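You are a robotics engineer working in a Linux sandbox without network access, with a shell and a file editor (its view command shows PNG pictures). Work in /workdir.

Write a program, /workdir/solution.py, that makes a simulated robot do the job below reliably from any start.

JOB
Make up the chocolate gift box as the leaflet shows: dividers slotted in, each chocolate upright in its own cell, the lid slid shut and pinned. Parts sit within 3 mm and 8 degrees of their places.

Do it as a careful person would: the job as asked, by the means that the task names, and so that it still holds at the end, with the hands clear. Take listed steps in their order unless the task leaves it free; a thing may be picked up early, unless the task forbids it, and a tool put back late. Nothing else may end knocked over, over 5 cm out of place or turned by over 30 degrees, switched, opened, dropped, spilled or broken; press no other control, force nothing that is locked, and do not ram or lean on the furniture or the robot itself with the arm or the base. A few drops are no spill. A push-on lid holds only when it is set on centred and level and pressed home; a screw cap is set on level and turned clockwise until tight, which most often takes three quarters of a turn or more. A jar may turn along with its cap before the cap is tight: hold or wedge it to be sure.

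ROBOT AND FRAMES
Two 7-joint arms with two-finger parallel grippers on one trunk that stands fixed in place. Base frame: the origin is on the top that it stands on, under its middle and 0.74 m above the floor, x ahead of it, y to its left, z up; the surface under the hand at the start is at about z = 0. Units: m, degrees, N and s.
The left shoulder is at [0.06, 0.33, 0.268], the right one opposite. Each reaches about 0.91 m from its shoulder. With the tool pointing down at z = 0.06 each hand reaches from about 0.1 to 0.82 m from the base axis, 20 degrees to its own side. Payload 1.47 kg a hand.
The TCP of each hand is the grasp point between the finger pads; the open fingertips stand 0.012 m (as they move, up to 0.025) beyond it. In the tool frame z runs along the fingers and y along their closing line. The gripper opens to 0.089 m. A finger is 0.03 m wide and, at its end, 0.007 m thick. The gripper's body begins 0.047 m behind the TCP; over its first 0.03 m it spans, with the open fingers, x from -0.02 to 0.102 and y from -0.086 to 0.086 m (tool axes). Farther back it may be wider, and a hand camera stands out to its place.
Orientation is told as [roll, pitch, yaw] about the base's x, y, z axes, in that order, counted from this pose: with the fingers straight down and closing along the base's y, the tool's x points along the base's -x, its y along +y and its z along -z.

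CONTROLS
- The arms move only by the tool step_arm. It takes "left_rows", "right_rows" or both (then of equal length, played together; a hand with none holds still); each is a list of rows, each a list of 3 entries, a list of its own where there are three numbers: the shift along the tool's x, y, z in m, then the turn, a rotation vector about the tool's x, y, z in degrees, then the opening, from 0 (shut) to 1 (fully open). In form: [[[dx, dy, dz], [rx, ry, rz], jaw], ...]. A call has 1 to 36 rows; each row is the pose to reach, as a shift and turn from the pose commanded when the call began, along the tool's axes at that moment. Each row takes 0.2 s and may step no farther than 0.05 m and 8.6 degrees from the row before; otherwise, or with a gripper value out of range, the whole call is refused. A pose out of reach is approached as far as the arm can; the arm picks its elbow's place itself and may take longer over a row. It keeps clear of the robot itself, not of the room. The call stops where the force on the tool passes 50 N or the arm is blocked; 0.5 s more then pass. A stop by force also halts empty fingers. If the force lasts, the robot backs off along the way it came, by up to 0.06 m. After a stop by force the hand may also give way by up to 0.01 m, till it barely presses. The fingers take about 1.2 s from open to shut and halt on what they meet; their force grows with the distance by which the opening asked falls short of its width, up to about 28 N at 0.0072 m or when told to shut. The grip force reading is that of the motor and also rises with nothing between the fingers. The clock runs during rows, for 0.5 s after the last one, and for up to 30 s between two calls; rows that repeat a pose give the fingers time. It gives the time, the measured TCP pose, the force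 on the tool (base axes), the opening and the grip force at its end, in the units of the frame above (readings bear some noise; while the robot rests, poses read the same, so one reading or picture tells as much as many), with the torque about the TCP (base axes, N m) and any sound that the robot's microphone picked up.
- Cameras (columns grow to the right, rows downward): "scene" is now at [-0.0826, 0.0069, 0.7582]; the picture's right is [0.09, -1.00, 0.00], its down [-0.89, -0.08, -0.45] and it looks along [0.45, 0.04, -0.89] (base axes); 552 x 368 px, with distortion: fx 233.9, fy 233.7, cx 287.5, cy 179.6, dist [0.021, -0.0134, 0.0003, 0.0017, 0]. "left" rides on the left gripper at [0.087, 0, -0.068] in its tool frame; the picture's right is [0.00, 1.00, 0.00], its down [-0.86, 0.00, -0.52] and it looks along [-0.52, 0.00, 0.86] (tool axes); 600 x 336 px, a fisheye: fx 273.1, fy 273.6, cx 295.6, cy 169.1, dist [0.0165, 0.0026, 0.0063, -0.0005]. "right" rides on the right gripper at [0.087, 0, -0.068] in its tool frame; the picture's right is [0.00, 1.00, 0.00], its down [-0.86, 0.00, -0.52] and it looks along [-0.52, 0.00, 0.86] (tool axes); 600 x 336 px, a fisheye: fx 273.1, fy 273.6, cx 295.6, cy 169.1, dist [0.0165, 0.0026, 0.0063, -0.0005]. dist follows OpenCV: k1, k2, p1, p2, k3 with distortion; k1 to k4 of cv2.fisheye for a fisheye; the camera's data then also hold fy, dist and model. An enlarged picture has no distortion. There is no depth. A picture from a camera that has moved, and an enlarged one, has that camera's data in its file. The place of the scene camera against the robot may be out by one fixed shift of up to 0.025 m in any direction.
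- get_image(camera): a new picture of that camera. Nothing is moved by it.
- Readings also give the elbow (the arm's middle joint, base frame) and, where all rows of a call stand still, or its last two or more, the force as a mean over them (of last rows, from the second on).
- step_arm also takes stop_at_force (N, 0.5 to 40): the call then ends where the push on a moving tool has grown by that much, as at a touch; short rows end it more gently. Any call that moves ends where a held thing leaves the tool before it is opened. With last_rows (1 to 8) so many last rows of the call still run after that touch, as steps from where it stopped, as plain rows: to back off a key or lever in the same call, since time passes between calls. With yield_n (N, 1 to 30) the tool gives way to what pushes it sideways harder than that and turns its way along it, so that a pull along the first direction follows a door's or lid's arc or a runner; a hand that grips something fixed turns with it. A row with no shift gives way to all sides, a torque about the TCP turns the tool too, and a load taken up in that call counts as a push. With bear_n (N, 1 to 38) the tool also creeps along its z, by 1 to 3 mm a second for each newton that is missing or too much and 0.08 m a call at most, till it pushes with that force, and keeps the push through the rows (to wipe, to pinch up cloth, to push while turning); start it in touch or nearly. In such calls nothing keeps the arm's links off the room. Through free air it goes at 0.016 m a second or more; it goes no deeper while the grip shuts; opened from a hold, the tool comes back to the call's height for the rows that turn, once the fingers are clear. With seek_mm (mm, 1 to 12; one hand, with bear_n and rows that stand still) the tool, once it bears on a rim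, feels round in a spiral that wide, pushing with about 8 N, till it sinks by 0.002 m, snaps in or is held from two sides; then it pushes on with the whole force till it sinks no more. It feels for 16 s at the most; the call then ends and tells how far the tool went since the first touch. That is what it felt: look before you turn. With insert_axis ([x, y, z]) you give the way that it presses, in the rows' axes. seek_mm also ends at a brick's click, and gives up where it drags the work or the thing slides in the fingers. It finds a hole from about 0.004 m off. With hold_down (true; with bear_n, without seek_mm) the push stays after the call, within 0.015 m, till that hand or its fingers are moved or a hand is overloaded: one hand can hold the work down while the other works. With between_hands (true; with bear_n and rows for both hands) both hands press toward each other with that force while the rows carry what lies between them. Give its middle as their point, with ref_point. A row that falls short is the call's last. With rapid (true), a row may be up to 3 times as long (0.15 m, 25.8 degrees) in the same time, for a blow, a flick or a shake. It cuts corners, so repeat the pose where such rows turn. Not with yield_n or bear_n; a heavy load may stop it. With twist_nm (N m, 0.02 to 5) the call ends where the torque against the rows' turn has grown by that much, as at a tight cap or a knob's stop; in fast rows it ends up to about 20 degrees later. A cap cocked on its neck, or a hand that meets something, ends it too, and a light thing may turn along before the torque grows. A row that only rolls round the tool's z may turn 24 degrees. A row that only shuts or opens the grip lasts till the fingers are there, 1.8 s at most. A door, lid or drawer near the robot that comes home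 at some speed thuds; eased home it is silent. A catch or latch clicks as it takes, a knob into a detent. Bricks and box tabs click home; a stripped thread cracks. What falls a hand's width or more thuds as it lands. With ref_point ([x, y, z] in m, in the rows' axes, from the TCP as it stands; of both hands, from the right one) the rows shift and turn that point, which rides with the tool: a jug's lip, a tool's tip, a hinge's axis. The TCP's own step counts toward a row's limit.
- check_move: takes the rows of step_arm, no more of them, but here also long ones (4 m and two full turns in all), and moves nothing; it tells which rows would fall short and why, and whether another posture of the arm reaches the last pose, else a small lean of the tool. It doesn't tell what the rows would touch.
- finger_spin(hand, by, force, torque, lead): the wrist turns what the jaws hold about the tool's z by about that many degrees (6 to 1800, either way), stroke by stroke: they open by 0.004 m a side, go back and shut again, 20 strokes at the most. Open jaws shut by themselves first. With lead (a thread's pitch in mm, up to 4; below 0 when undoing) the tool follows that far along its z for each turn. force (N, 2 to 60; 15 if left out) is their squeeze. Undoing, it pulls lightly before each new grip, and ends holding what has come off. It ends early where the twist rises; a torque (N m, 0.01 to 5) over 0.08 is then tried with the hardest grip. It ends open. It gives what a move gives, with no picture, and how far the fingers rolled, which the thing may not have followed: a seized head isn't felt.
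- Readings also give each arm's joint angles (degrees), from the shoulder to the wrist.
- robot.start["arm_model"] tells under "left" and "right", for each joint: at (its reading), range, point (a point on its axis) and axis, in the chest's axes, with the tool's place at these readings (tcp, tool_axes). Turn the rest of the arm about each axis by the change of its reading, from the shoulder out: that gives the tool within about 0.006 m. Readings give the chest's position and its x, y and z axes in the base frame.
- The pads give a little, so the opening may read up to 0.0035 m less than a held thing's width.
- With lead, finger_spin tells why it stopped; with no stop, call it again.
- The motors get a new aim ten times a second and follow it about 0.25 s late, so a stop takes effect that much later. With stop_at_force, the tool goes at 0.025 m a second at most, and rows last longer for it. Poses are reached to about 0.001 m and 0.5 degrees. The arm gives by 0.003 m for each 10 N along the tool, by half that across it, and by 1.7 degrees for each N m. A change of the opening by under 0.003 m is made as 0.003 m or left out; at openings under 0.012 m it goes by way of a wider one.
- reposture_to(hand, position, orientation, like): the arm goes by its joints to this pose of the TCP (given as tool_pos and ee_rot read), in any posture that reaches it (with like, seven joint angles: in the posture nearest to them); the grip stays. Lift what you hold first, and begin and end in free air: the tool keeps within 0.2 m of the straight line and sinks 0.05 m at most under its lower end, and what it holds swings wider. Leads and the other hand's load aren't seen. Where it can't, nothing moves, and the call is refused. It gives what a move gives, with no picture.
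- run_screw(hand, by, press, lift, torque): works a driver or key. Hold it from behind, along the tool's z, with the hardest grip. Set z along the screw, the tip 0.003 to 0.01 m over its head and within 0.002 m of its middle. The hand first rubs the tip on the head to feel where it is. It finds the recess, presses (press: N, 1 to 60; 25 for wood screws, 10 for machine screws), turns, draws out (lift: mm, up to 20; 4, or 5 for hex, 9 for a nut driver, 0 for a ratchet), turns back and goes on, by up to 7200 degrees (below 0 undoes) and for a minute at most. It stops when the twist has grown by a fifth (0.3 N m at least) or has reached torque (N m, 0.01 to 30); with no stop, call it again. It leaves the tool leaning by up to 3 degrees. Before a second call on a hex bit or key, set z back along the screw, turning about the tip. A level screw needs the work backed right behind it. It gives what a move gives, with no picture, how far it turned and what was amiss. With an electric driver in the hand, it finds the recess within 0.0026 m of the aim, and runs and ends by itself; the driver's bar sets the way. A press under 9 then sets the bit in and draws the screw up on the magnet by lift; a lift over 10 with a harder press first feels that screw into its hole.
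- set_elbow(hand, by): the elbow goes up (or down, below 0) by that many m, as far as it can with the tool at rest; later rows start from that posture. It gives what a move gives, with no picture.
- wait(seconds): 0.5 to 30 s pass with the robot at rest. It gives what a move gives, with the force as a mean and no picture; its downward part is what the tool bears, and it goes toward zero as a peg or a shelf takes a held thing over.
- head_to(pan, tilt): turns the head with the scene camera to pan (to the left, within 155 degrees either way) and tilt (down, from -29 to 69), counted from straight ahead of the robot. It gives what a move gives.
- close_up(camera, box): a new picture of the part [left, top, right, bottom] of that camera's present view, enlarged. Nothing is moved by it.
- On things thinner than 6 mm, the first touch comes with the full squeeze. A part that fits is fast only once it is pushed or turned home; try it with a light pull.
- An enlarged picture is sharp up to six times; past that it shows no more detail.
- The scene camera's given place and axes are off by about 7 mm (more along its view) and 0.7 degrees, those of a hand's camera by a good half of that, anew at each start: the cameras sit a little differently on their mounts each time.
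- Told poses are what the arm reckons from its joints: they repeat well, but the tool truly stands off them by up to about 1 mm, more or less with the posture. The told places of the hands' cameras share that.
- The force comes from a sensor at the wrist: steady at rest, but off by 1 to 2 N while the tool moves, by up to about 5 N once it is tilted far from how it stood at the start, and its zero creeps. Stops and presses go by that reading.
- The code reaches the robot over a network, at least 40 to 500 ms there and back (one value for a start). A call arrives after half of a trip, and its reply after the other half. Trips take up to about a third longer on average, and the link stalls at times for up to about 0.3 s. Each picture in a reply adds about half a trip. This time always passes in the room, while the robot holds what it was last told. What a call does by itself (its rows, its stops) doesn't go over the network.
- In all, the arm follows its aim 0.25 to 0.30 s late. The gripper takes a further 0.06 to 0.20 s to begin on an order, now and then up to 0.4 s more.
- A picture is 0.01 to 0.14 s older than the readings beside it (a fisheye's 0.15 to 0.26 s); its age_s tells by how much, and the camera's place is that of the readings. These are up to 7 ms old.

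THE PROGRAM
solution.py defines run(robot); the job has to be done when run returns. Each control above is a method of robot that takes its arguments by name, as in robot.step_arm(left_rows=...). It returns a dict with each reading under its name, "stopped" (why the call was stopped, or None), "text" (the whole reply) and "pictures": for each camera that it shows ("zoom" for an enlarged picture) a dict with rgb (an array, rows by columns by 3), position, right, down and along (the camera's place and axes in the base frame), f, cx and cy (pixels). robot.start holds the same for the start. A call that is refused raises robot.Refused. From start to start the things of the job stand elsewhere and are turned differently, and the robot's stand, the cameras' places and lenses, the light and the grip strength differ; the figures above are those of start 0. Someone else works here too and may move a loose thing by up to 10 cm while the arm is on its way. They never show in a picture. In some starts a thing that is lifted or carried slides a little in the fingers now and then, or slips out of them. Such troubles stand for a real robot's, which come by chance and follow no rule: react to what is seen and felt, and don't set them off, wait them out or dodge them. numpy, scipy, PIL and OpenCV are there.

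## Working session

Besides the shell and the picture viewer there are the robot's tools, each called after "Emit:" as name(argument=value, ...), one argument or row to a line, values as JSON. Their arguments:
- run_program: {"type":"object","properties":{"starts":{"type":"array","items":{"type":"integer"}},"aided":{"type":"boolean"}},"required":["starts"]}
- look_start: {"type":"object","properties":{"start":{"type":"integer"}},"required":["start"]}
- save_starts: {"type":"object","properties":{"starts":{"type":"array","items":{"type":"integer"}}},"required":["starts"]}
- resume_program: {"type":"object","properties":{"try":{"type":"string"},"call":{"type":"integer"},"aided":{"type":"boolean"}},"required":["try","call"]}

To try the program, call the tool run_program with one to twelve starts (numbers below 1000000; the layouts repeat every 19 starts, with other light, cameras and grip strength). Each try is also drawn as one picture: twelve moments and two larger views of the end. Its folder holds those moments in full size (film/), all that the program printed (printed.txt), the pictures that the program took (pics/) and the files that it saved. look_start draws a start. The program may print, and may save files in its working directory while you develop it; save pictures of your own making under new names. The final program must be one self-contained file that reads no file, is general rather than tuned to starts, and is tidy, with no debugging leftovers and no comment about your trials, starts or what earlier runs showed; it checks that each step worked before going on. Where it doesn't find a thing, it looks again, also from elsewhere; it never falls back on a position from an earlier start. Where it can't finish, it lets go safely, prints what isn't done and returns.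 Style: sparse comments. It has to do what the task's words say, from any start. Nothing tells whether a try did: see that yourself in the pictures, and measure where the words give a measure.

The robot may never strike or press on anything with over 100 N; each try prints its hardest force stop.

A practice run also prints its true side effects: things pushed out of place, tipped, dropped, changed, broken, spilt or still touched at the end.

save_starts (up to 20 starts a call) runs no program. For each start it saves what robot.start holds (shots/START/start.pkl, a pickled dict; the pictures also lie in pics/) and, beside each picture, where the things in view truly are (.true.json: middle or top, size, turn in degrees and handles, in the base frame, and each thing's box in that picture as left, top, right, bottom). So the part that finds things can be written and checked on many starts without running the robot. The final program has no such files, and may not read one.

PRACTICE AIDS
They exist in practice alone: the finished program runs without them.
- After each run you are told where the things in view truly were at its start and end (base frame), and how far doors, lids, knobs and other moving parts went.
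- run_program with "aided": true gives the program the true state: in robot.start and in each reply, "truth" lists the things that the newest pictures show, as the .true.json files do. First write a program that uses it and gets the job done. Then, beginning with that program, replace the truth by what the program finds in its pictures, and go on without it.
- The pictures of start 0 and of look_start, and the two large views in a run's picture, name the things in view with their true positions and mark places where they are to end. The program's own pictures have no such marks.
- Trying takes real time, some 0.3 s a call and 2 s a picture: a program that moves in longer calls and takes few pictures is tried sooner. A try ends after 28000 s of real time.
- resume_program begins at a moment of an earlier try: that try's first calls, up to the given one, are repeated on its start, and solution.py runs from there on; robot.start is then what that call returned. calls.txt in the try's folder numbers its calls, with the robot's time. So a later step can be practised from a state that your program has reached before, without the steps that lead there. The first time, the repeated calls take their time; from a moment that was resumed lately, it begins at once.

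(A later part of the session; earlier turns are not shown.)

```bash
cd /workdir && cat src/10_head.py src/15_shapes.py src/17_things.py src/20_arm.py
```

```text
"""Makes up the chocolate gift box: dividers, nine chocolates, sliding lid and lock pin.

Lengths are in metres and angles in degrees; a pose is a 4 x 4 matrix.
"""
import contextlib
import functools
import itertools
import math

import cv2
import numpy as np
from scipy import ndimage
from scipy.optimize import least_squares
from scipy.spatial.transform import Rotation

MM = 0.001
X, Y, Z = np.eye(3)


class Setback(Exception):
    """A step did not work; it may be tried again."""


class NoWay(Setback):
    """A hand cannot get to where it is wanted."""


# ---------------------------------------------------------------- geometry

def unit(v):
    v = np.asarray(v, float)
    return v / np.maximum(np.linalg.norm(v, axis=-1, keepdims=True), 1e-12)


def norm(v):
    return np.linalg.norm(v, axis=-1)


def wrap(angle, period=360):
    return (angle + period / 2) % period - period / 2


def heading(v):
    return np.degrees(np.arctan2(v[..., 1], v[..., 0]))


def toward(angle):
    return np.array([math.cos(math.radians(angle)), math.sin(math.radians(angle)), 0.0])


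def angle_between(a, b):
    return math.degrees(math.acos(np.clip(unit(a) @ unit(b), -1, 1)))


def rot(vector):
    return Rotation.from_rotvec(vector, degrees=True).as_matrix()


def rotvec(matrix):
    return Rotation.from_matrix(matrix).as_rotvec(degrees=True)


def upright_along(axis):
    """Axes whose z is the given one."""
    return rot(angle_between(Z, axis) * toward(heading(axis) + 90))


def pose(position=(0, 0, 0), axes=None):
    T = np.eye(4)
    T[:3, 3] = position
    if axes is not None:
        T[:3, :3] = axes
    return T


def flat_pose(x, y, yaw, z=0.0):
    return pose((x, y, z), rot(yaw * Z))


def inv(T):
    return pose(-T[:3, :3].T @ T[:3, 3], T[:3, :3].T)


def apply(T, points):
    return np.asarray(points) @ T[:3, :3].T + T[:3, 3]


def shifted(T, by):
    return pose(by) @ T


def turned(T, vector, about):
    return pose(about) @ pose(axes=rot(vector)) @ pose(-np.asarray(about)) @ T


def nudged(T, delta):
    """T moved by a shift and a rotation vector, both in its own axes."""
    return T @ pose(delta[:3], rot(delta[3:6]))


def offset(A, B):
    D = inv(A) @ B
    return np.r_[D[:3, 3], rotvec(D[:3, :3])]


def between(A, B, step=0.04, turn=8.0):
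    """Poses on the straight way from A (left out) to B."""
    d = offset(A, B)
    n = max(1, math.ceil(norm(d[:3]) / step), math.ceil(norm(d[3:]) / turn))
    return [nudged(A, d * (k + 1) / n) for k in range(n)]


def tool_axes(yaw, lean=0.0):
    """Fingers down, the camera on the side opposite to heading yaw; a positive lean raises the camera."""
    return rot(yaw * Z) @ rot(lean * Y) @ np.diag([-1.0, 1.0, -1.0])


def best_of(pairs):
    return max(pairs, key=lambda pair: pair[1])


def grid(xs=(0,), ys=(0,), zs=(0,)):
    """All points with these coordinates, given in mm."""
    return np.array(list(itertools.product(xs, ys, zs))) * MM


def block(xs, ys, zs):
    """An axis-parallel block as its low and high corner, from ranges in mm."""
    return np.array([sorted(xs), sorted(ys), sorted(zs)], float).T * MM
# ---------------------------------------------------------------- shapes

def blocked(points, eye, blocks):
    """Which of the points are hidden from the eye by one of the blocks."""
    sight = (eye - points)[:, None]
    sight = np.where(abs(sight) < 1e-9, 1e-9, sight)
    a = (blocks[:, 0] + 0.15 * MM - points[:, None]) / sight
    b = (blocks[:, 1] - 0.15 * MM - points[:, None]) / sight
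    enter, leave = np.minimum(a, b).max(2), np.maximum(a, b).min(2)
    return ((leave > np.maximum(enter, 0)) & (enter < 1)).any(1)


class Solid:
    """A shape made of blocks, with points and directions along its edges."""

    def __init__(self, blocks, spacing=2.5 * MM):
        self.blocks = np.array(blocks)
        self.hulls = [np.array(list(itertools.product(*part.T))) for part in self.blocks]
        points, directions = [], []
        for part, hull in zip(self.blocks, self.hulls):
            for along, u, v in ((X, Y, Z), (Y, Z, X), (Z, X, Y)):
                length = (part[1] - part[0]) @ along
                count = max(3, round(length / np.sum(spacing * along)))
                run = np.outer((np.arange(count) + 0.5) / count * length, along)
                edge = (hull[hull @ along == part[0] @ along][:, None] + run).reshape(-1, 3)
                around = edge[:, None, None] + 0.05 * MM * np.array([u + v, u - v, v - u, -u - v])[:, None]
                filled = ((around > self.blocks[:, 0]) & (around < self.blocks[:, 1])).all(3).any(2)
                points.append(edge[filled.sum(1) % 2 == 1])
                directions.append(np.tile(along, (len(points[-1]), 1)))
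        self.points, self.directions = np.concatenate(points), np.concatenate(directions)

    def edges(self, eye):
        """Points and directions on the edges that the eye sees."""
        seen = ~blocked(self.points, eye, self.blocks)
        return self.points[seen], self.directions[seen]


class Lathe:
    """A shape that is round about its z axis, from pairs of height and radius in mm."""

    def __init__(self, *profile):
        self.z, self.r = np.array(profile).T * MM
        circle = rot(np.arange(0, 360, 12)[:, None] * Z) @ X
        self.rings = self.r[:, None, None] * circle + self.z[:, None, None] * Z
        self.points = self.rings.reshape(-1, 3)
        self.hulls = np.split(self.points, len(circle) * (1 + np.flatnonzero(np.diff(self.z) == 0)))
        self.blocks = np.array([(hull.min(0), hull.max(0)) for hull in self.hulls]) * (0.85, 0.85, 1)
        self.radius = self.r.max()

    def extent(self, cosine):
        """How far the shape reaches in directions at this cosine to its axis."""
        cosine = np.clip(cosine, -1, 1)[..., None]
        return (self.z * cosine + self.r * np.sqrt(1 - cosine ** 2)).max(-1)

    def edges(self, eye):
        """Points and directions on the outline, and on the rim of a flat end that faces the eye."""
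        camera = inv(pose(eye, upright_along(-eye)))

        def flat(points):
            local = apply(camera, points)
            return np.float32(local[:, :2] / local[:, 2:] * norm(eye) / MM)

        outlines = [hull[cv2.convexHull(flat(hull), returnPoints=False)[:, 0]] for hull in self.hulls]
        rims = [self.rings[k] for k, sign in ((0, -1), (-1, 1)) if self.r[k] > 8 * MM and sign * unit(eye - self.z[k] * Z)[2] > 0.2]
        points, directions = [], []
        for loop in outlines + rims:
            sides = np.roll(loop, -1, 0) - loop
            run = np.r_[0, np.cumsum(norm(flat(loop + sides) - flat(loop)))]
            part, k = np.modf(np.interp(np.arange(0, run[-1] - 0.1, 1.2), run, np.arange(len(run))))
            k = k.astype(int)
            along = loop[k] + part[:, None] * sides[k]
            covers = [flat(other) for other in outlines if other is not loop and len(outlines) > 1]
            free = [all(cv2.pointPolygonTest(cover, p, False) < 0 for cover in covers) for p in flat(along)]
            points.append(along[free])
            directions.append(unit(sides[k][free]))
        return np.concatenate(points), np.concatenate(directions)


def box_shape():
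    blocks = [block((-80, 80), (-75.5, 75.5), (0, 5.1)),
              block((-80, -73.2), (-75.5, 75.5), (41.6, 45.8)), block((-80, -76.5), (-75.5, 75.5), (36.9, 41.6))]
    for s in (-1, 1):
        blocks += [block((-80, 80), (s * 68.05, s * 75.5), (5.1, 36.9)),
                   block((s * 72.5, s * 80), (-68.05, 68.05), (5.1, 36.9)),
                   block((-76.5, 68), (s * 71.2, s * 75.5), (36.9, 41.6)),
                   block((68, 80), (s * 72.3, s * 75.5), (36.9, 41.6)),
                   block((-73.2, 68), (s * 68.65, s * 75.5), (41.6, 45.8))]
        blocks += [block(xs, (s * 64.55, s * 68.05), (5.1, 36.9)) for xs in ((-72.5, -25.5), (-21.5, 21.5), (25.5, 72.5))]
        blocks += [block((s * 69.05, s * 72.5), ys, (5.1, 36.9)) for ys in ((-64.55, -24), (-20, 20), (24, 64.55))]
    return Solid(blocks)


class Board(Solid):
    """A divider with chamfered corners; its two notches open upward (up = 1) or downward (-1)."""

    def __init__(self, half, notch, up):
        self.half, self.notches_on_top = half * MM, [notch * MM] * (up > 0)
        top = 9.85
        spans = ((-half, -notch - 2.1), (2.1 - notch, notch - 2.1), (notch + 2.1, half))
        super().__init__([block((-half, half), (-1.5, 1.5), (0, -up * top))] + [block(xs, (-1.5, 1.5), (0, up * top)) for xs in spans])
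        end = [(half - 1, -top), (half, 1 - top), (half, top - 1), (half - 1, top), (notch + 3.1, top), (notch + 2.1, top - 1),
               (notch + 2.1, -0.6), (notch - 2.1, -0.6), (notch - 2.1, top - 1), (notch - 3.1, top)]
        corners = np.array([(s * x, 0, up * z) for s in (1, -1) for x, z in end[::s]])[::up] * MM
        sides = np.roll(corners, -1, 0) - corners
        faces = np.cross(Y, unit(sides))
        marks = []
        for corner, side, face, face_before in zip(corners, sides, faces, np.roll(faces, 1, 0)):
            marks += [(corner + y * Y, Y, face, face_before) for y in np.linspace(-0.8, 0.8, 5) * MM]
            marks += [(corner + run * unit(side) + s * 1.5 * MM * Y, unit(side), face, s * Y)
                      for s in (-1, 1) for run in np.arange(2 * MM, norm(side), 4 * MM)]
        self.marks = np.array(marks).swapaxes(0, 1)

    def edges(self, eye):
        points, directions, *faces = self.marks
        seen = (np.array(faces) * unit(eye - points)).sum(2).max(0) > 0
        seen &= ~blocked(points + 1.5 * MM * unit(eye - points), eye, self.blocks)
        return points[seen], directions[seen]


def fingertip(gap):
    """How far the fingertips stand beyond the TCP at this opening."""
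    return math.sqrt(0.055 ** 2 - (gap / 2 - 0.0089) ** 2) - 0.03


def hand_blocks(gap):
    tip, g = fingertip(gap) / MM, gap / MM
    blocks = [block((-24, 24), (-46, 46), (-44, -77)), block((-34, 34), (-46, 46), (-77, -150)),
              block((-50, -30), (-18, 18), (-75, -110)), block((72, 103), (-14, 14), (-57, -92))]
    for s in (-1, 1):
        blocks += [block((-15, 15), (s * g / 2, s * (g / 2 + 7)), (tip, tip - 42)),
                   block((-9, 9), (s * (g / 2 + 7), s * (g / 2 + 14)), (tip - 7.5, tip - 42)),
                   block((-14, 14), (s * g / 2, s * (g / 2 + 30)), (tip - 42, tip - 56)),
                   block((-9, 9), (s * 20, s * (49 + 0.38 * g)), (tip - 56, -77))]
    return np.array(blocks)


@functools.cache
def hand_points(gap):
    """Points on the outside of the fingers, and of the rest of the hand."""
    blocks = hand_blocks(gap)
    slim = blocks[:, 1, 2] > 0
    return Solid(blocks[slim], 7 * MM).points, Solid(blocks[~slim], 20 * MM).points[::2]
# ---------------------------------------------------------------- the things

# Hue, saturation and lightness, once the table has been made its usual blue.
COLOURS = {
    "table": ((-180, -90), (0.06, 9), (-9, 9)),
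    "glass": ((-150, -131), (0.06, 9), (-9, 9)),
    "pale": ((-180, 180), (0, 0.075), (-0.45, 9)),
    "cream": ((35, 110), (0.065, 0.2), (-0.4, 9)),
    "red": ((-25, 14), (0.3, 9), (-9, 9)),
    "bark": ((-90, 60), (0.03, 0.35), (-9, -0.6)),
    "brown": ((14, 45), (0.12, 0.7), (-9, -0.1)),
    "wood": ((28, 57), (0.2, 0.75), (-9, 9)),
    "tan": ((55, 88), (0.16, 0.5), (-9, 9)),
    "gold": ((63, 90), (0.5, 9), (-9, 9)),
    "green": ((90, 135), (0.22, 9), (-9, 9)),
}


class Kind:
    """A kind of thing. Its looks from above, at height z, are patches of colour that stand out from their rims."""

    def __init__(self, name, shape, z, *patches):
        self.name, self.shape, self.z, self.patches = name, shape, z * MM, patches
        self.colours = patches[0][0] if patches else None


class Thing:
    def __init__(self, kind, T):
        self.kind, self.shape, self.T = kind, kind.shape, T

    @property
    def middle(self):
        return apply(self.T, (self.shape.points.min(0) + self.shape.points.max(0)) / 2)

    @property
    def tilt(self):
        return angle_between(self.T[:3, 2], Z)


def patch(colours, xs, ys, rim=0, weight=1.0, band=999):
    return colours, block(xs, ys, (0, 0))[:, :2], rim * MM, weight, band * MM


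# A chocolate's origin is this far above its foot, the pin's is in its head.
WAIST = 12 * MM


def chocolate(name, colours, *profile):
    return Kind(name, Lathe(*(np.array(profile) - (WAIST / MM, 0))), 16, patch(colours, (-12, 12), (-12, 12), 14))


def plain(name, colours, x, y, z):
    return Kind(name, Solid([block((-x, x), (-y, y), (0, z))]), z, patch(colours, (-x, x), (-y, y), 10))


# The box's x points to the side where the lid goes in, its y to the back row.
FLOOR, LEDGE, PIN_X = 5.1 * MM, 36.9 * MM, 74.3 * MM
BOX = Kind("box", box_shape(), 44, patch("wood", (-80, 80), (-75.5, 75.5), 10, band=7))
BAR = Kind("lid's bar", Solid([block((68.75, 79.85), (-70.8, 70.8), (3, 18))]), 15)
LID = Kind("lid", Solid([*BAR.shape.blocks, block((-75.5, 79.85), (-71, 71), (0, 3))]), 15,
           patch("wood", (68.75, 79.85), (-71, 71), 8), patch("glass", (-75, 65), (-71, 71), 20, 0.3))
LONG = Kind("long divider", Board(71.95, 23.5, 1), 3, patch("tan", (-72, 72), (-10, 10), 6))
SHORT = Kind("short divider", Board(67.45, 22, -1), 3, patch("tan", (-67.5, 67.5), (-10, 10), 6))
PIN = Kind("pin", Lathe((-41, 0.6), (-36.8, 2.35), (-12.7, 2.35), (-12.7, 4.9), (-6.7, 4.9), (-6.7, 8.8), (1.2, 9),
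                        (4.6, 7.6), (6.8, 5.2)), 12, patch("red", (-7, 7), (-7, 7), 7))
TOADSTOOL = chocolate("toadstool", "red", (0, 13.5), (1, 14), (13.4, 13.9), (19.1, 12.7), (24.7, 8.8), (27, 2.8))
MOSS = chocolate("moss", "green", (0, 10.2), (4.9, 13.8), (15.3, 14.1), (21.9, 11.6), (26, 4.5))
SNOWDROP = chocolate("snowdrop", "cream", (0, 14.1), (12.1, 14.1), (20.2, 9), (28, 1))
ACORN = chocolate("acorn", "gold brown bark", (0, 9.8), (3.5, 14.1), (12.2, 14.5), (20.4, 11.5), (25.8, 6.6), (29, 1.1))
STUMP = chocolate("stump", "bark brown wood tan", (0, 14.6), (23.5, 12.9), (24, 12.4))
DIVIDERS = LONG, SHORT
SMALL = PIN, TOADSTOOL, MOSS, SNOWDROP, ACORN, STUMP
RACK = plain("rack", "tan", 45, 81, 15.6)
RACK_FULL = plain("rack with dividers", "tan", 76, 81, 29)
SLAB = plain("slab", "pale", 85, 85, 12)
HOLDER = Kind("pin holder", Lathe((0, 24), (34, 24)), 32, patch("tan", (-20, 20), (-20, 20), 14))
LEAFLET = Kind("leaflet", Solid([block((0.64 * z, 195), (-212, 212), (z, z + 10)) for z in range(0, 260, 10)], 1.0), 0,
               patch("pale cream", (0, 20), (-210, 210)), patch("table", (-20, 0), (-210, 210)),
               patch("table", (5, 150), (-205, 205), weight=-2),
               patch("table", (0, 20), (215, 240), weight=0.4), patch("table", (0, 20), (-215, -240), weight=0.4))
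MAST = Kind("mast", Solid([block((-60, 81), (-30, 30), (62, 112)), block((-120, 25), (-25, 25), (0, 900))], 1.0), 0)
MAST_FOOT = Kind("mast foot", Lathe((0, 56), (62, 56)), 0)
ARM_BASE = Kind("arm base", Lathe((0, 57), (340, 57)), 0)
ARM_FOOT = Kind("arm foot", Lathe((0, 64), (12, 64)), 0)
KEEP_OUT = Kind("zone round an arm's base", Lathe((0, 80), (200, 80)), 0)

# How far above its foot the fingertips hold a chocolate.
HOLDS = {TOADSTOOL: 9.5 * MM, MOSS: 9.5 * MM, SNOWDROP: 8.5 * MM, ACORN: 6.5 * MM, STUMP: 12 * MM}
DIVIDER_Z = FLOOR + 9.8 * MM
ROWS = {1: (TOADSTOOL, STUMP, SNOWDROP), 0: (SNOWDROP, ACORN, MOSS), -1: (MOSS, TOADSTOOL, STUMP)}
# The leaflet's steps: each part, and its place in the box's frame.
STEPS = [(LONG, flat_pose(0, y, 0, DIVIDER_Z)) for y in (0.022, -0.022)]
STEPS += [(SHORT, flat_pose(x, 0, 90, DIVIDER_Z)) for x in (-0.0235, 0.0235)]
STEPS += [(ROWS[j][i + 1], pose((0.047 * i, 0.044 * j, FLOOR + WAIST))) for j in ROWS for i in (-1, 1, 0)]
STEPS += [(LID, pose((0, 0, LEDGE))), (PIN, pose((PIN_X, 0, LEDGE + 30.7 * MM)))]
# ---------------------------------------------------------------- arms

FULL_OPENING = 0.0888
# Balls that cover an arm, from the shoulder to the camera.
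BALL_RADII = np.array([60, 60, 55, 52, 60, 65, 65, 48, 45, 50, 50, 45, 42, 40, 50, 70, 40, 25]) * MM
WHOLE_ARM, UPPER_ARM, FOREARM, LOWER_ARM = slice(0, 18), slice(0, 4), slice(4, 9), slice(4, 14)
WRIST_AND_HAND, CAMERA = slice(9, 18), slice(17, 18)


def tool_pose(reply, side):
    axes = Rotation.from_euler("xyz", reply[f"{side}_ee_rot"], degrees=True).as_matrix() @ tool_axes(0)
    return pose(reply[f"{side}_tool_pos"], axes)


def camera_pose(picture):
    axes = np.array([picture[name] for name in ("right", "down", "along")]).T
    return pose(picture["position"], rot(rotvec(axes)))


class Chain:
    """Kinematics of one arm, for many postures at once."""

    def __init__(self, start, side):
        model = start["arm_model"][side]
        chest = pose(start["chest position"], np.array(start["chest axes"]).T)
        self.at = np.array(model["at"])
        self.low, self.high = np.array(model["range"]).T
        self.points = apply(chest, model["point"])
        self.axes = unit(np.array(model["axis"]) @ chest[:3, :3].T)
        self.tool = chest @ pose(model["tcp"], rot(rotvec(np.array(model["tool_axes"]).T)))
        self.camera = inv(tool_pose(start, side)) @ camera_pose(start["pictures"][side])
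        self.shoulder = self.points[0]
        self.sense = np.sign(self.axes[0, 2])

    def forward(self, q):
        """Tool poses, and a point and the axis of each joint."""
        q = np.atleast_2d(q)
        T = np.tile(np.eye(4), (len(q), 1, 1))
        points, axes = [], []
        for point, axis, angle in zip(self.points, self.axes, (q - self.at).T):
            points.append(T[:, :3, :3] @ point + T[:, :3, 3])
            axes.append(T[:, :3, :3] @ axis)
            joint = np.tile(np.eye(4), (len(q), 1, 1))
            joint[:, :3, :3] = rot(angle[:, None] * axis)
            joint[:, :3, 3] = point - joint[:, :3, :3] @ point
            T = T @ joint
        return T @ self.tool, np.stack(points, 1), np.stack(axes, 1)

    def tool_at(self, q):
        return self.forward(q)[0][0]

    def solve(self, goals, q, hold_swivel=False, rounds=8):
        """Postures near q for the goal poses, and whether they reach them."""
        goals = np.reshape(goals, (-1, 4, 4))
        q = np.array(np.broadcast_to(q, (len(goals), 7)), float)
        for k in range(rounds + 1):
            T, points, axes = self.forward(q)
            turn = np.radians(rotvec(goals[:, :3, :3] @ T[:, :3, :3].transpose(0, 2, 1)))
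            miss = np.c_[goals[:, :3, 3] - T[:, :3, 3], 0.3 * turn]
            if k == rounds or abs(miss).max() < 2e-5:
                break
            J = np.concatenate([np.cross(axes, T[:, None, :3, 3] - points), 0.3 * axes], 2)
            if hold_swivel:
                J[:, 2] = 0
            step = J @ np.linalg.solve(J.transpose(0, 2, 1) @ J + 1e-4 * np.eye(6), miss[..., None])
            step = np.degrees(step[..., 0])
            q += step / np.maximum(1, abs(step).max(1, keepdims=True) / 25)
        return q, norm(miss) < 0.5 * MM

    def posture(self, goals, swivel=0.0):
        """Elbow-up postures for the goal poses, with the third joint at swivel."""
        goals = np.reshape(goals, (-1, 4, 4))
        q = np.tile([0, 0, 0, 120, 0, 60, 0.0], (len(goals), 1))
        q[:, 2] = self.sense * np.asarray(swivel)
        q[:, 0] = self.sense * heading(goals[:, :3, 3] - 0.2 * goals[:, :3, 2] - self.shoulder) - q[:, 2]
        twist = Rotation.from_matrix(self.forward(q)[0][:, :3, :3].transpose(0, 2, 1) @ goals[:, :3, :3]).as_quat()
        q[:, 6] = self.sense * np.degrees(2 * np.arctan2(twist[:, 2], twist[:, 3]))
        q, reached = self.solve(goals, q, hold_swivel=True, rounds=20)
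        q[:, 4::2] = wrap(q[:, 4::2])
        return q, reached

    def balls(self, q):
        """Tool poses, and the middles of the balls that cover the arm."""
        T, points, axes = self.forward(q)
        shoulder, elbow, wrist = points[:, 1], points[:, 3], points[:, 4]
        _, side, up, out, fore, cuff, _ = self.sense * axes.swapaxes(0, 1)
        upper = [shoulder, shoulder + 0.06 * side, shoulder + 0.06 * side + 0.1 * up, shoulder + 0.19 * up]
        lower = [elbow, elbow - 0.1 * out, elbow - 0.1 * out + 0.07 * fore, wrist - 0.18 * fore,
                 wrist - 0.08 * fore - 0.05 * cuff, wrist - 0.05 * cuff, wrist]
        hand = [T[:, :3, 3] - back * T[:, :3, 2] for back in (0.245, 0.2, 0.155, 0.11, 0.06, 0.005)]
        return T, np.stack([*upper, *lower, *hand, T[:, :3, 3] + T[:, :3, :3] @ self.camera[:3, 3]], 1)

    def looking_at(self, target, distance, side, slant):
        """The tool pose at which the camera sees the target from a heading, at a slant from the vertical."""
        camera = pose(axes=tool_axes(side + 180, angle_between(self.camera[:3, 2], Z) - slant)) @ self.camera
        camera[:3, 3] = target - distance * camera[:3, 2]
        return camera @ inv(self.camera)

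    def slack(self, q):
        """Degrees to the nearest joint limit; the elbow may fold nearly all the way."""
        return np.minimum(q - self.low, (self.high - q) * (1, 1, 1, 4, 1, 1, 1)).min(-1)


class Hand:
    """One arm with its gripper and camera."""

    def __init__(self, robot, side):
        self.robot, self.side = robot, side
        self.chain = Chain(robot.start, side)
        # How far the camera and the joints truly stand from their told places.
        self.mount, self.offsets = np.eye(4), np.zeros(7)
        self.calibrated, self.table_tint = False, None
        # What the hand holds, in the tool's frame, and the tool's pose when it took it.
        self.load, self.taken_at = None, None
        self.read(robot.start)
        self.aim = self.T
        self.gap = self.opening
        self.trail = []

    def error(self, q):
        """What turns a told pose into the true one in this posture."""
        told, true = self.chain.forward([q, q + self.offsets])[0]
        return true @ inv(told)

    def read(self, reply):
        def value(name):
            return np.array(reply[f"{self.side}_{name}"], float)

        self.q = value("joint angles")
        self.T = self.error(self.q) @ tool_pose(reply, self.side)
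        self.force, self.moment = value("wrist_force"), value("moment")
        self.opening, self.squeeze = float(value("opening")), float(value("grasp_force"))
        self.stopped = reply["stopped"] or ("out of reach" if f"{self.side} hand out of reach" in reply["text"] else None)
        self.emptied = "left the tool" in (self.stopped or "")
        if self.load and (self.emptied or self.opening < self.gap + 0.7 * MM):
            name, self.load, self.aim = self.load.kind.name, None, self.T
            raise Setback(f"the {name} slipped out of the fingers")

    def rows(self, path):
        jaw = float(np.clip(self.gap / FULL_OPENING, 0, 1))
        return {f"{self.side}_rows": [[*offset(self.aim, T).reshape(2, 3).tolist(), jaw] for T in path]}

    def can_reach(self, goal):
        return "fall short" not in self.robot.check_move(**self.rows(between(self.aim, goal, 0.02)))["text"]

    def move(self, *goals, step=0.04, dwell=0, **options):
        """Straight moves through the goal poses; returns why they stopped, or None."""
        path = [self.aim]
        for goal in goals:
            path += between(path[-1], goal, step)
        path = path[1:] + path[-1:] * dwell
        for first in range(0, len(path), 36):
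            part = path[first:first + 36]
            self.read(self.robot.step_arm(**self.rows(part), **options))
            self.aim = self.T if self.stopped else part[-1]
            if self.stopped:
                break
        return self.move(*goals[-1:], step=step, dwell=dwell, **options) if self.emptied else self.stopped

    def jaws(self, gap, dwell=1):
        self.gap = gap
        self.move(dwell=dwell)

    def rest(self, seconds=0.5):
        self.read(self.robot.wait(seconds=seconds))

    def swing(self, goal, q, splits=3):
        """A move by the joints to the goal pose, in posture q; a long one that is refused is made in halves."""
        told = inv(self.error(q)) @ goal
        angles = Rotation.from_matrix(told[:3, :3] @ tool_axes(0).T).as_euler("xyz", degrees=True)
        try:
            self.read(self.robot.reposture_to(hand=self.side, position=told[:3, 3].tolist(),
                                              orientation=angles.tolist(), like=q.tolist()))
        except self.robot.Refused:
            if not splits or abs(q - self.q).max() < 25:
                raise
            halfway = (self.q + q) / 2
            self.swing(self.chain.tool_at(halfway), halfway, splits - 1)
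            self.swing(goal, q, splits - 1)
        self.aim = self.T if self.stopped else goal
        if self.stopped:
            raise Setback(f"the {self.side} arm was stopped on its way")

    def picture(self, direction=Z, spread=35.0):
        """An enlarged picture of all within spread degrees of a direction in the camera's axes."""
        lens = self.robot.start["pictures"][self.side]
        height, width = np.shape(lens["rgb"])[:2]
        middle = np.array([lens["cx"], lens["cy"]]) + lens["f"] * math.radians(angle_between(direction, Z)) * unit(direction[:2])
        half = np.array([max(50, lens["f"] * math.radians(spread)), 5])
        box = np.clip([middle - half, middle + half], 0, (width - 1, height - 1)).round().astype(int)
        return View(self, self.robot.close_up(camera=self.side, box=box.ravel().tolist())["pictures"]["zoom"])

    def picture_of(self, target, radius):
        direction = apply(inv(self.T @ self.chain.camera @ self.mount), target)
        return self.picture(direction, math.degrees(math.atan2(radius, norm(direction))))
```

```bash
cd /workdir && cat src/40_plan.py src/60_handle.py
```

```text
# ---------------------------------------------------------------- moving about

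ALL_ROUND = unit([v for v in itertools.product((-1, 0, 1), (-1, 0, 1), (-1, 0)) if any(v)])
TUCKED = np.array([0, -35, 0, 132, 0, 83, 0.0])


class Room:
    """What is known to stand where, as a map of heights with a cell for each mm."""

    CORNER, CELLS = np.array([-0.6, -1.3]), (1700, 2600)

    def __init__(self, hands):
        bases = [pose(hand.chain.shoulder * (1, 1, 0)) for hand in hands]
        self.fixtures = [Thing(MAST, pose()), Thing(MAST_FOOT, pose(-0.01 * X))]
        self.fixtures += [Thing(kind, base) for base in bases for kind in (ARM_BASE, ARM_FOOT)]
        self.zones = [Thing(KEEP_OUT, base) for base in bases]
        self.things = []
        self.low, self.high = np.array([-0.06, -1.0]), np.array([0.95, 1.0])
        self.maps = {}

    def all(self, *kinds):
        return [thing for thing in self.things if thing.kind in kinds]

    def forget(self, things):
        gone = list(things)
        self.things = [thing for thing in self.things if thing not in gone]

    def cells(self, points):
        return np.clip(np.round((points[..., :2] - self.CORNER) / MM), 0, np.subtract(self.CELLS, 1)).astype(np.int32)

    def heights(self, margin, without):
        things = [thing for thing in self.zones + self.fixtures + self.things if thing not in without]
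        key = margin, self.low.tobytes(), self.high.tobytes(), *(thing.T.tobytes() for thing in things)
        if key not in self.maps:
            # Walls to the right of the table and behind it; what has not been seen may be tall.
            heights = np.full(self.CELLS, 0 if self.things else 270, np.int16)
            (_, right), (far, left) = self.cells(self.low), self.cells(self.high)
            heights[:, left + 30:] = 270
            heights[:, :right + 25] = heights[far - 25:] = 2000
            hulls = [apply(thing.T, hull) for thing in things for hull in thing.shape.hulls]
            for hull in sorted(hulls, key=lambda hull: hull[:, 2].max()):
                outline, top = cv2.convexHull(self.cells(hull)[:, ::-1].copy()), round(hull[:, 2].max() / MM)
                cv2.polylines(cv2.fillConvexPoly(heights, outline, top), [outline], True, top, max(1, round(2 * margin / MM)))
            self.maps = dict([*self.maps.items()][-7:] + [(key, heights)])
        return self.maps[key]

    def headroom(self, points, margin=0.0, without=()):
        """How far each point is above whatever stands within margin of it."""
        cells = self.cells(points)
        return points[..., 2] - self.heights(margin, without)[cells[..., 0], cells[..., 1]] * MM


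def carried(poses, points):
    """The points of the tool's frame at each of the tool poses."""
    return points @ poses[:, :3, :3].transpose(0, 2, 1) + poses[:, None, :3, 3]


def raised(poses, by):
    """Tool poses moved upward in the plane between the fingers."""
    poses = np.array(poses)
    across = poses[..., :3, 1]
    poses[..., :3, 3] += by * unit(Z - across[..., 2:] * across)
    return poses


class Mover:
    """Moves one arm at a time, clear of the room and of the other arm."""

    def __init__(self, robot):
        self.robot = robot
        self.hands = self.right, self.left = Hand(robot, "right"), Hand(robot, "left")
        self.room = Room(self.hands)

    def other(self, hand):
        return self.left if hand is self.right else self.right

    def hands_for(self, point):
        """Both hands, first the one that works more easily at this point."""
        def effort(hand):
            past_mast = norm(np.linspace(hand.chain.shoulder, point)[:, :2]).min() < min(0.13, norm(point[:2]) - 0.01)
            return abs(norm((point - hand.chain.shoulder)[:2]) - 0.35) + 0.15 * past_mast

        return sorted(self.hands, key=effort)

    def hand_clear(self, poses, gap, margin=12 * MM, above=12 * MM, without=()):
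        fingers, body = hand_points(round(gap, 3))
        clear = self.room.headroom(carried(poses, fingers), margin, without).min(1) > above
        clear[clear] = self.room.headroom(carried(poses[clear], body), max(margin, 6 * MM), without).min(1) > max(above, 5 * MM)
        return clear

    def arm_clear(self, hand, q, other_q, margin=15 * MM):
        T, balls = hand.chain.balls(q)
        skin = balls[:, LOWER_ARM, None] + (BALL_RADII[LOWER_ARM, None, None] + margin) * ALL_ROUND
        clear = self.room.headroom(skin).min((1, 2)) > 0
        others = self.other(hand).chain.balls(other_q)[1]
        for a, b, theirs in ((WHOLE_ARM, WHOLE_ARM, others), (WRIST_AND_HAND, UPPER_ARM, balls), (CAMERA, FOREARM, balls)):
            gaps = norm(balls[:, a, None] - theirs[:, None, b]) - BALL_RADII[a, None] - BALL_RADII[b]
            clear &= gaps.min((1, 2)) > margin + 20 * MM * (theirs is others)
        return clear

    def postures(self, hand, poses, other_q=None):
        """For each tool pose a posture with the arm clear, or NaN."""
        other_q = self.parking(self.other(hand)) if other_q is None else other_q
        postures = np.full((len(poses), 7), np.nan)
        for swivel in (0, 30, -30, 60, -60):
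            todo = np.flatnonzero(np.isnan(postures[:, 0]))
            if len(todo):
                q, good = hand.chain.posture(poses[todo], swivel)
                good &= (hand.chain.slack(q) > 8) & (abs(q[:, 5]) > 12) & (q[:, 3] > 52) & self.arm_clear(hand, q, other_q)
                postures[todo[good]] = q[good]
        return postures

    def parking(self, hand):
        """The folded posture that is turned farthest out of the way."""
        q = np.tile(TUCKED, (10, 1))
        q[:, 0] = np.arange(-80, 20, 10)
        balls = hand.chain.balls(q)[1][:, LOWER_ARM.start:]
        free = (balls[..., 1] - BALL_RADII[LOWER_ARM.start:]).min(1) > self.room.low[1] + 0.055
        return q[free.argmax() if free.any() else -1]

    def way_clear(self, hand, a, b):
        count = max(2, math.ceil(abs(b - a).max() / 2.5))
        q = a + np.linspace(0, 1, count + 1)[1:-1, None] * (b - a)
        T = hand.chain.forward(q)[0]
        clear = self.arm_clear(hand, q, self.other(hand).q, 7 * MM)
        clear[:3] = True
        start, end = hand.chain.forward([a, b])[0][:, :3, 3]
        clear &= norm(T[:, None, :3, 3] - np.linspace(start, end)).min(1) < 0.17
        clear &= T[:, 2, 3] > min(start[2], end[2]) - 0.04
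        clear &= self.hand_clear(T, hand.gap, 6 * MM, 8 * MM)
        if hand.load:
            clear &= self.room.headroom(carried(T @ hand.load.T, hand.load.shape.points), 6 * MM).min(1) > 8 * MM
        return clear.all()

    def route(self, hand, q, refused):
        """Postures by way of which the arm gets to q, or None."""
        def stages(q):
            lifted, reached = hand.chain.solve([shifted(hand.chain.tool_at(q), up * Z) for up in (0.06, 0.16)], q)
            tucked = np.r_[q[0] + q[2], TUCKED[1:6], q[6]]
            return [*lifted[reached & (hand.chain.slack(lifted) > 3)], tucked]

        back = hand.trail[-2:-4:-1] if refused else []
        out, into = stages(hand.q), stages(q)[::-1]
        stops = [stop for stop in (*back, *out, (out[-1] + into[0]) / 2, *into) if all(norm(stop - other) > 2 for other in refused)]
        stops = [hand.q, *stops, q]
        clear = functools.cache(lambda i, j: self.way_clear(hand, stops[i], stops[j]))
        for count in range(6):
            for via in itertools.combinations(range(1, len(stops) - 1), count):
                if all(clear(i, j) for i, j in itertools.pairwise((0, *via, len(stops) - 1))):
                    return [stops[k] for k in via] + [q]
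        return None

    def follow(self, hand, goal, q):
        """Takes the hand through free air to the goal; tells whether it got there."""
        refused = []
        while len(refused) < 5 and (route := self.route(hand, q, refused)):
            try:
                for stop in route:
                    hand.swing(goal if stop is q else hand.chain.tool_at(stop), stop)
                    hand.trail.append(stop)
                return norm(offset(goal, hand.T)[:3]) < 5 * MM
            except self.robot.Refused:
                if stop is q:
                    break
                refused.append(stop)
        return False

    def park(self, hand):
        q = self.parking(hand)
        if abs(hand.q - q)[[1, 3, 5]].max() > 8 or abs((hand.q - q)[[0, 2]].sum()) > 8:
            q[6] = np.clip(hand.q[6], -150, 150)
            self.follow(hand, hand.chain.tool_at(q), q)

    def way_out(self, poses, gap, least):
        """How far the hand has to rise from each pose to be in free air; infinite if that is too far."""
        rises = np.full(len(poses), np.inf)
        for rise in least * np.array([1, 1.8, 2.6]):
            todo = np.flatnonzero(np.isinf(rises))
            rises[todo[self.hand_clear(raised(poses[todo], rise), gap, 7 * MM, 9 * MM)]] = rise
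        return rises

    def reach(self, hand, poses, costs=0.0, above=0.0, gap=None):
        """Takes the hand to the cheapest and nearest of the poses, or that far above it; returns its number."""
        poses, costs, gap = np.array(poses), costs + np.zeros(len(poses)), hand.gap if gap is None else gap
        order = np.argsort(costs, kind="stable")[:np.isfinite(costs).sum()]
        other, failed = self.other(hand), []
        for batch in np.split(order, range(200, len(order), 200)):
            rises = self.way_out(poses[batch], gap, above)
            batch, rises = batch[np.isfinite(rises)], rises[np.isfinite(rises)]
            postures = self.postures(hand, poses[batch], other.q if other.load else None)
            efforts = costs[batch] + 50 * rises + (abs(postures - hand.q) * (1, 1, 1, 1, 1, 1, 0.5)).max(1) / 90 + abs(postures[:, 2]) / 60
            for k in np.argsort(efforts)[:np.isfinite(efforts).sum()]:
                if len(failed) > 15 or any(abs(postures[k] - other).max() < 12 for other in failed):
                    continue
                goal = poses[batch[k]]
                q, reached = hand.chain.solve(raised(goal, rises[k]), postures[k])
                if reached[0] and hand.chain.slack(q[0]) > 4:
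                    if not other.load:
                        self.park(other)
                    if gap != hand.gap:
                        hand.jaws(gap)
                    if self.follow(hand, raised(goal, rises[k]), q[0]) and (not above or hand.can_reach(goal)):
                        if rises[k] > above:
                            hand.move(raised(goal, above), step=0.005, stop_at_force=3)
                        return batch[k]
                    failed.append(postures[k])
        raise NoWay(f"the {hand.side} hand finds no free way")

    def look(self, hand, target, radius, distance, slants=(0,), cost=lambda eye, side: 0):
        """A picture of all within radius of the target, at one of the slants from the vertical."""
        poses, costs = [], []
        for (rank, slant), side, extra in itertools.product(enumerate(slants), range(0, 360, 15), (0, 0.05)):
            poses.append(hand.chain.looking_at(target, distance + extra, side, slant))
            costs.append(rank + 20 * extra + cost((poses[-1] @ hand.chain.camera)[:3, 3], side))
        self.reach(hand, poses, np.array(costs), gap=FULL_OPENING)
        hand.rest()
        return hand.picture_of(target, radius)
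# ---------------------------------------------------------------- handling things

HOVER = 0.05
HEADINGS = np.arange(0, 360, 20)
NEARLY = (2 * MM, 2 * MM, 1.5 * MM, 0.5, 0.5, 1)
PINCHED = (MM, 0.7 * MM, MM, 0.3, 0.5, 0.5)
STANDING = (2 * MM, 2 * MM, 0.1 * MM, 0.2, 0.05, 1)


def moved_with(T, old, new):
    return new @ inv(old) @ T


class Grips:
    """Tool poses in a thing's frame that have a point of it between the fingers: aside from their middle, at a depth from their tips."""

    def __init__(self, point, width, yaws, leans=(0,), asides=(0,), depths=(0,)):
        turns = np.array([pose(point, tool_axes(yaw, lean)) for yaw in yaws for lean in leans])
        slides = np.array([pose((-aside * MM, 0, depth * MM - fingertip(width))) for aside in asides for depth in depths])
        self.poses, self.width = (turns[:, None] @ slides).reshape(-1, 4, 4), width
        self.yaw, self.lean, self.aside, self.depth = np.array(list(itertools.product(yaws, leans, asides, depths)), float).T
        self.costs, self.hand = np.zeros(len(self.poses)), None


def plain_grips(thing, yaws=range(0, 360, 10), depths=(5, 2)):
    """Grips from above on a round thing, whichever way it lies; first the deep and narrow ones."""
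    for depth, width in itertools.product(depths, 2 * thing.shape.radius + np.array([1, 5]) * MM):
        grips = Grips((0, 0, 0), width, yaws, range(-30, 46, 15), (0, -5, 5, -9, 9, -12, 12), (depth,))
        grips.poses = inv(thing.T) @ pose(thing.T[:3, 3] if thing.kind is PIN else thing.middle) @ grips.poses
        points = abs(carried(np.linalg.inv(grips.poses), thing.shape.points))
        needed = 2 * np.where(points[..., 0] < 15 * MM, points[..., 1], 0).max(1)
        grips.costs = abs(grips.lean) / 30 + abs(grips.aside) / 5 + np.minimum(abs(needed - width) / MM, 8)
        grips.costs[abs(grips.poses[:, 2, 1]) > (0.8 if thing.kind is PIN else 1)] = np.inf
        yield grips


class Handler(Finder):
    """Takes things up and puts them down."""

    def refit(self, views, thing, spread=NEARLY, screens=(), reach=3 * MM, shifts=((0, 0, 0),), least=0.45):
        fits = [fit_edges(views, thing.shape, thing.T @ pose(shift), spread, reach, screens) for shift in shifts]
        T, share = max(fits, key=lambda fit: fit[1] - 10 * norm(offset(thing.T, fit[0])[:3]))
        note("refit", thing.kind.name, mm(inv(thing.T) @ T), round(share, 2))
        if share < least:
            raise Setback(f"the {thing.kind.name} is not where it should be")
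        thing.T = T

    def crowding(self, poses, gap, without=()):
        """A cost for how near the open hand comes to other things at these poses."""
        costs = np.full(len(poses), np.inf)
        free = np.flatnonzero((poses[:, 2, 2] < -0.4) & (abs(poses[:, 2, 1]) < 0.55))
        for margin, cost in ((1.5 * MM, 4), (4 * MM, 1.5), (9 * MM, 0)):
            free = free[self.hand_clear(poses[free], gap, margin, MM, without)]
            costs[free] = cost + 6 * abs(poses[free, 2, 1])
        return costs

    def approach(self, thing, grips, play, later=()):
        """Takes an open hand above the thing; returns the hand and the grip that it is to take.

        With that grip the hand can take the thing to a pose out of each of the later sets.
        """
        poses, gap = thing.T @ grips.poses, grips.width + play
        costs = grips.costs + self.crowding(poses, gap, [thing])

        def go(hand):
            usable = np.isfinite(costs) & (grips.hand in (None, hand))
            for places in later:
                goals = (np.reshape(places, (-1, 1, 4, 4)) @ grips.poses[usable]).reshape(-1, 4, 4)
                fine = (self.postures(hand, goals)[:, 3] < 177) & self.hand_clear(goals, gap, 8 * MM, 0, self.room.things)
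                usable[usable] = fine.reshape(len(places), -1).any(0)
            return hand, self.reach(hand, poses, np.where(usable, costs, np.inf), HOVER, gap)

        hand, k = self.with_either_hand(thing, go)
        hand.rest()
        note("approach", thing.kind.name, hand.side, *[v[k % len(v)] for v in (grips.yaw, grips.lean, grips.aside, grips.depth)], "cost %.1f" % costs[k])
        return hand, grips.poses[k]

    def sight(self, hand, thing):
        """Corrects a thing's place on the table by a picture from the hand that is about to take it."""
        seen = Thing(thing.kind, thing.T)
        view = hand.picture_of(thing.middle, 0.12 if thing is self.box else 0.04)
        self.refit([view], seen, (2 * MM, 2 * MM, 2 * MM, 1, 1, 0.01), self.screens(thing), least=0.4)
        line, change = seen.T[:3, 3] - view.eye, seen.T[:3, 3] - thing.T[:3, 3]
        thing.T = shifted(thing.T, change - line * change[2] / line[2])
        check(thing)

    def lower(self, hand, goal, last=0.015, force=2.5):
        """Goes down to the goal, feeling its way over the last part; returns how much is left."""
        if hand.aim[2, 3] > goal[2, 3] + last + MM:
            hand.move(raised(goal, last), step=0.015)
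        hand.move(goal, step=0.003, stop_at_force=force)
        return hand.T[2, 3] - goal[2, 3] if hand.stopped else 0.0

    def pinch(self, hand, thing, grip, width, squeeze):
        if self.lower(hand, thing.T @ grip, 0.03) > 1.5 * MM:
            raise Setback(f"the fingers met something beside the {thing.kind.name}")
        gap = hand.gap
        for more in (0, 4 * MM, 8 * MM):
            hand.jaws(max(0.0, width - squeeze - more), dwell=4)
            if hand.opening > hand.gap + 2 * MM:
                break
        note("grasp", thing.kind.name, round(width, 4), hand.opening, hand.squeeze, hand.force)
        if not hand.gap + 1.2 * MM < hand.opening < width + 4 * MM:
            hand.jaws(gap, dwell=3)
            raise Setback(f"the fingers missed the {thing.kind.name}")

    def grasp(self, hand, thing, grip, width, squeeze):
        self.pinch(hand, thing, grip, width, squeeze)
        hand.taken_at = hand.T
        hand.load = Thing(thing.kind, shifted(inv(grip), offset(hand.T, thing.T @ grip)[:3] * (1, 0, 1)))
        self.room.forget([thing])
        self.lift(hand)

    def lift(self, hand):
        rise = np.nan_to_num(self.way_out(hand.aim[None], hand.opening, HOVER)[0], posinf=HOVER)
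        if hand.move(raised(hand.aim, 0.01), raised(hand.aim, rise), step=0.015):
            raise Setback(f"the {hand.side} hand was stopped as it rose")

    def let_go(self, hand, by):
        hand.load = None
        hand.jaws(hand.opening + by, dwell=3)
        self.lift(hand)

    def put_back(self, hand):
        self.reach(hand, [hand.taken_at], above=HOVER)
        self.lower(hand, hand.taken_at, 0.025)
        self.let_go(hand, 10 * MM)

    def hand_over(self, giver, grip):
        """Passes a divider to the other hand, which takes it by this grip; returns that hand."""
        taker, kind = self.other(giver), giver.load.kind
        places = np.array([pose(point, rot(yaw * Z) @ rot(roll * X)) for point in grid((300, 360), (-150, 0, 150), (170, 220))
                           for yaw in range(0, 360, 20) for roll in range(0, 360, 45)])
        gives, takes = places @ inv(giver.load.T), places @ grip
        costs = -5 * norm(places[:, :2, 3] - self.box.T[:2, 3])
        for hand, poses in ((giver, gives), (taker, takes)):
            inward = -poses[:, 1, 2] * np.sign(hand.chain.shoulder[1])
            costs += np.where((inward > 0.5) & (poses[:, 2, 2] < 0.1), -10 * inward, np.inf)
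            costs[np.isfinite(costs)] += np.nan_to_num(abs(self.postures(hand, poses[np.isfinite(costs)])[:, 2]) / 30, nan=np.inf)
        self.reach(giver, gives, costs)
        goal, back = giver.T @ giver.load.T @ grip, pose(-0.13 * Z)
        self.reach(taker, [goal @ back], gap=0.025)
        try:
            if taker.move(goal, step=0.005, stop_at_force=5):
                raise Setback("the hands cannot come together")
            taker.jaws(0, dwell=4)
            note("handover", taker.opening, taker.force, giver.opening, giver.force, mm(goal))
            if taker.opening < 1.2 * MM:
                raise Setback(f"the {taker.side} hand missed the {kind.name}")
            giver.load, taker.load = None, Thing(kind, inv(grip))
            giver.jaws(0.04, dwell=3)
            giver.move(giver.aim @ back, step=0.02)
        finally:
            taker.move(goal @ back, step=0.02)
        return taker

    def push(self, hand, start, way, yaws, force):
        """Sets the shut fingers' tips at start and pushes along the way, till the force is reached."""
        poses = Grips(start, 0, yaws).poses
        goal = poses[self.reach(hand, poses, above=HOVER, gap=0)]
        if self.lower(hand, goal, 0.03) == 0 or way[2] < 0:
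            hand.move(shifted(goal, way), step=0.002, stop_at_force=force)
        hand.move(shifted(hand.aim, -3 * MM * unit(way)))
        self.lift(hand)

    def drag(self, thing, grips, place, squeeze):
        """Draws a thing over the table to a place."""
        grips.costs += self.crowding(place @ grips.poses, grips.width + 9 * MM, [thing])
        hand, grip = self.approach(thing, grips, 9 * MM, [[place]])
        self.sight(hand, thing)
        self.pinch(hand, thing, grip, grips.width, squeeze)
        hand.move(place @ grip, step=0.003, stop_at_force=8)
        note("DRAGGED", thing.kind.name, mm(thing.T), mm(place), hand.force, hand.opening)
        thing.T = hand.T @ inv(grip)
        self.let_go(hand, 9 * MM)

    def draw_out(self, thing):
        """Draws a round thing by its top to where there is more room for the fingers."""
        foot = np.r_[thing.middle[:2], apply(thing.T, thing.shape.points)[:, 2].min() + 4 * MM]

        def tightness(way):
            points = foot + np.linspace(way / 4, way, 4)
            return sum(np.sum(self.room.headroom(points, radius, [thing]) < 0) / radius ** 2 for radius in (0.012, 0.02, 0.03, 0.045))

        for way in sorted((0.04 * toward(angle) for angle in HEADINGS), key=tightness)[:5]:
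            for grips in plain_grips(thing, heading(way) + np.array([70, 90, 110, 250, 270, 290]), (-1, -4, -7)):
                with contextlib.suppress(NoWay):
                    return self.drag(thing, grips, shifted(thing.T, way), 4.5 * MM)
        raise Setback(f"there is no room for the fingers beside the {thing.kind.name}")

    def free_spots(self, hand, radius):
        """Places on the bare table with room around them, where the hand works easily."""
        room = self.room
        spots = np.array([(x, y, MM) for x in np.arange(0.14, room.high[0] - 0.05, 0.02)
                          for y in np.arange(room.low[1] + 0.1, room.high[1] - 0.1, 0.02)])
        spots = spots[room.headroom(spots, radius) > 0]
        costs = abs(norm((spots - hand.chain.shoulder)[:, :2]) - 0.36) + 0.3 * norm(spots - self.box.middle)
        costs += 0.1 * (room.headroom(spots, radius + 0.025) < 0) + 0.15 * (room.headroom(spots + 0.1 * Z, radius + 0.09) < 0)
        picks = []
        while len(picks) < 6 and np.isfinite(costs).any():
            picks.append(spots[costs.argmin()] * (1, 1, 0))
            costs[norm(spots - picks[-1]) < 0.06] = np.inf
        if not picks:
            raise NoWay("there is no free spot on the table")
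        return picks

    def awkwardness(self, spot):
        """For a thing that lies at the spot with its top to each of the headings: how hard it is to take from that side."""
        poses = np.array([pose(spot + 0.03 * Z, tool_axes(side, 48)) for side in HEADINGS])
        easy = np.any([self.postures(hand, poses)[:, 3] < 172 for hand in self.hands], 0) & self.hand_clear(poses, 0.04, above=MM)
        return ndimage.convolve1d(1.0 - easy, (0.5, 1, 2, 1, 0.5), mode="wrap")

    def set_down(self, hand, tilt_cost=lambda tilt: 0):
        """Puts a thing on a free spot, at the tilt that costs least and so that it is easy to take again."""
        load, poses, costs = hand.load, [], []
        for lean in range(-40, 66, 5):
            held = Thing(load.kind, pose(axes=tool_axes(0, lean)) @ load.T)
            foot = np.r_[held.middle[:2], apply(held.T, held.shape.points)[:, 2].min()]
            for drop in (0.3, 2, 4, 6, 9, 12):
                poses.append(pose(drop * MM * Z - foot, tool_axes(0, lean)))
                costs.append(tilt_cost(held.tilt) + drop / 3 + abs(lean) / 40 + 100 * abs(held.T[2, 0]) * (load.kind in DIVIDERS))
        spots = self.free_spots(hand, 0.08 if load.kind in DIVIDERS else 0.045)
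        places = np.array([flat_pose(*spot[:2], yaw) for spot in spots for yaw in HEADINGS])
        poses = (places.reshape(-1, 1, 4, 4) @ poses).reshape(-1, 4, 4)
        costs = np.add.outer(np.arange(len(places)) / 60, costs).ravel() + self.crowding(poses, hand.opening + 12 * MM)
        tops = (poses[:, :3, :3] @ load.T[:3, 2]).reshape(len(spots), -1, 3)
        costs += np.concatenate([(abs(top[:, 2]) < 0.6) * np.interp(heading(top), HEADINGS, self.awkwardness(spot), period=360)
                                 for spot, top in zip(spots, tops)])
        goal = poses[self.reach(hand, poses, costs, HOVER)]
        self.lower(hand, goal, 0.03, 2)
        thing = Thing(load.kind, hand.T @ load.T)
        note("set down", mm(thing.T)[:3], "tilt %.0f" % thing.tilt, "drop %.1f" % (apply(thing.T, thing.shape.points)[:, 2].min() * 1e3))
        self.let_go(hand, 12 * MM)
        self.room.things.append(thing)
        return thing

    def take_round(self, thing, choices):
        """Takes up a chocolate or the pin, by the first of the choices of grips that allows it; returns the hand, or None."""
        for grips in choices:
            with contextlib.suppress(NoWay):
                hand, grip = self.approach(thing, grips, 9 * MM)
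                self.sight(hand, thing)
                width = min(grips.width, np.ptp(thing.shape.points @ grip[:3, 1]))
                self.grasp(hand, thing, grip, width, (6 if thing.kind is PIN else 4.5) * MM)
                return hand
        return None

    def take_upright(self, thing, final_grips, other_grips, tilt_cost):
        """Takes up a round thing by one of its final grips, first setting it down anew for as long as none is possible."""
        for _ in range(6):
            self.with_either_hand(thing, lambda hand: self.inspect(hand, thing))
            if hand := self.take_round(thing, final_grips(thing)):
                return hand
            if hand := self.take_round(thing, other_grips(thing)):
                thing = self.set_down(hand, tilt_cost)
            else:
                self.draw_out(thing)
        raise Setback(f"the {thing.kind.name} cannot be taken upright")
```

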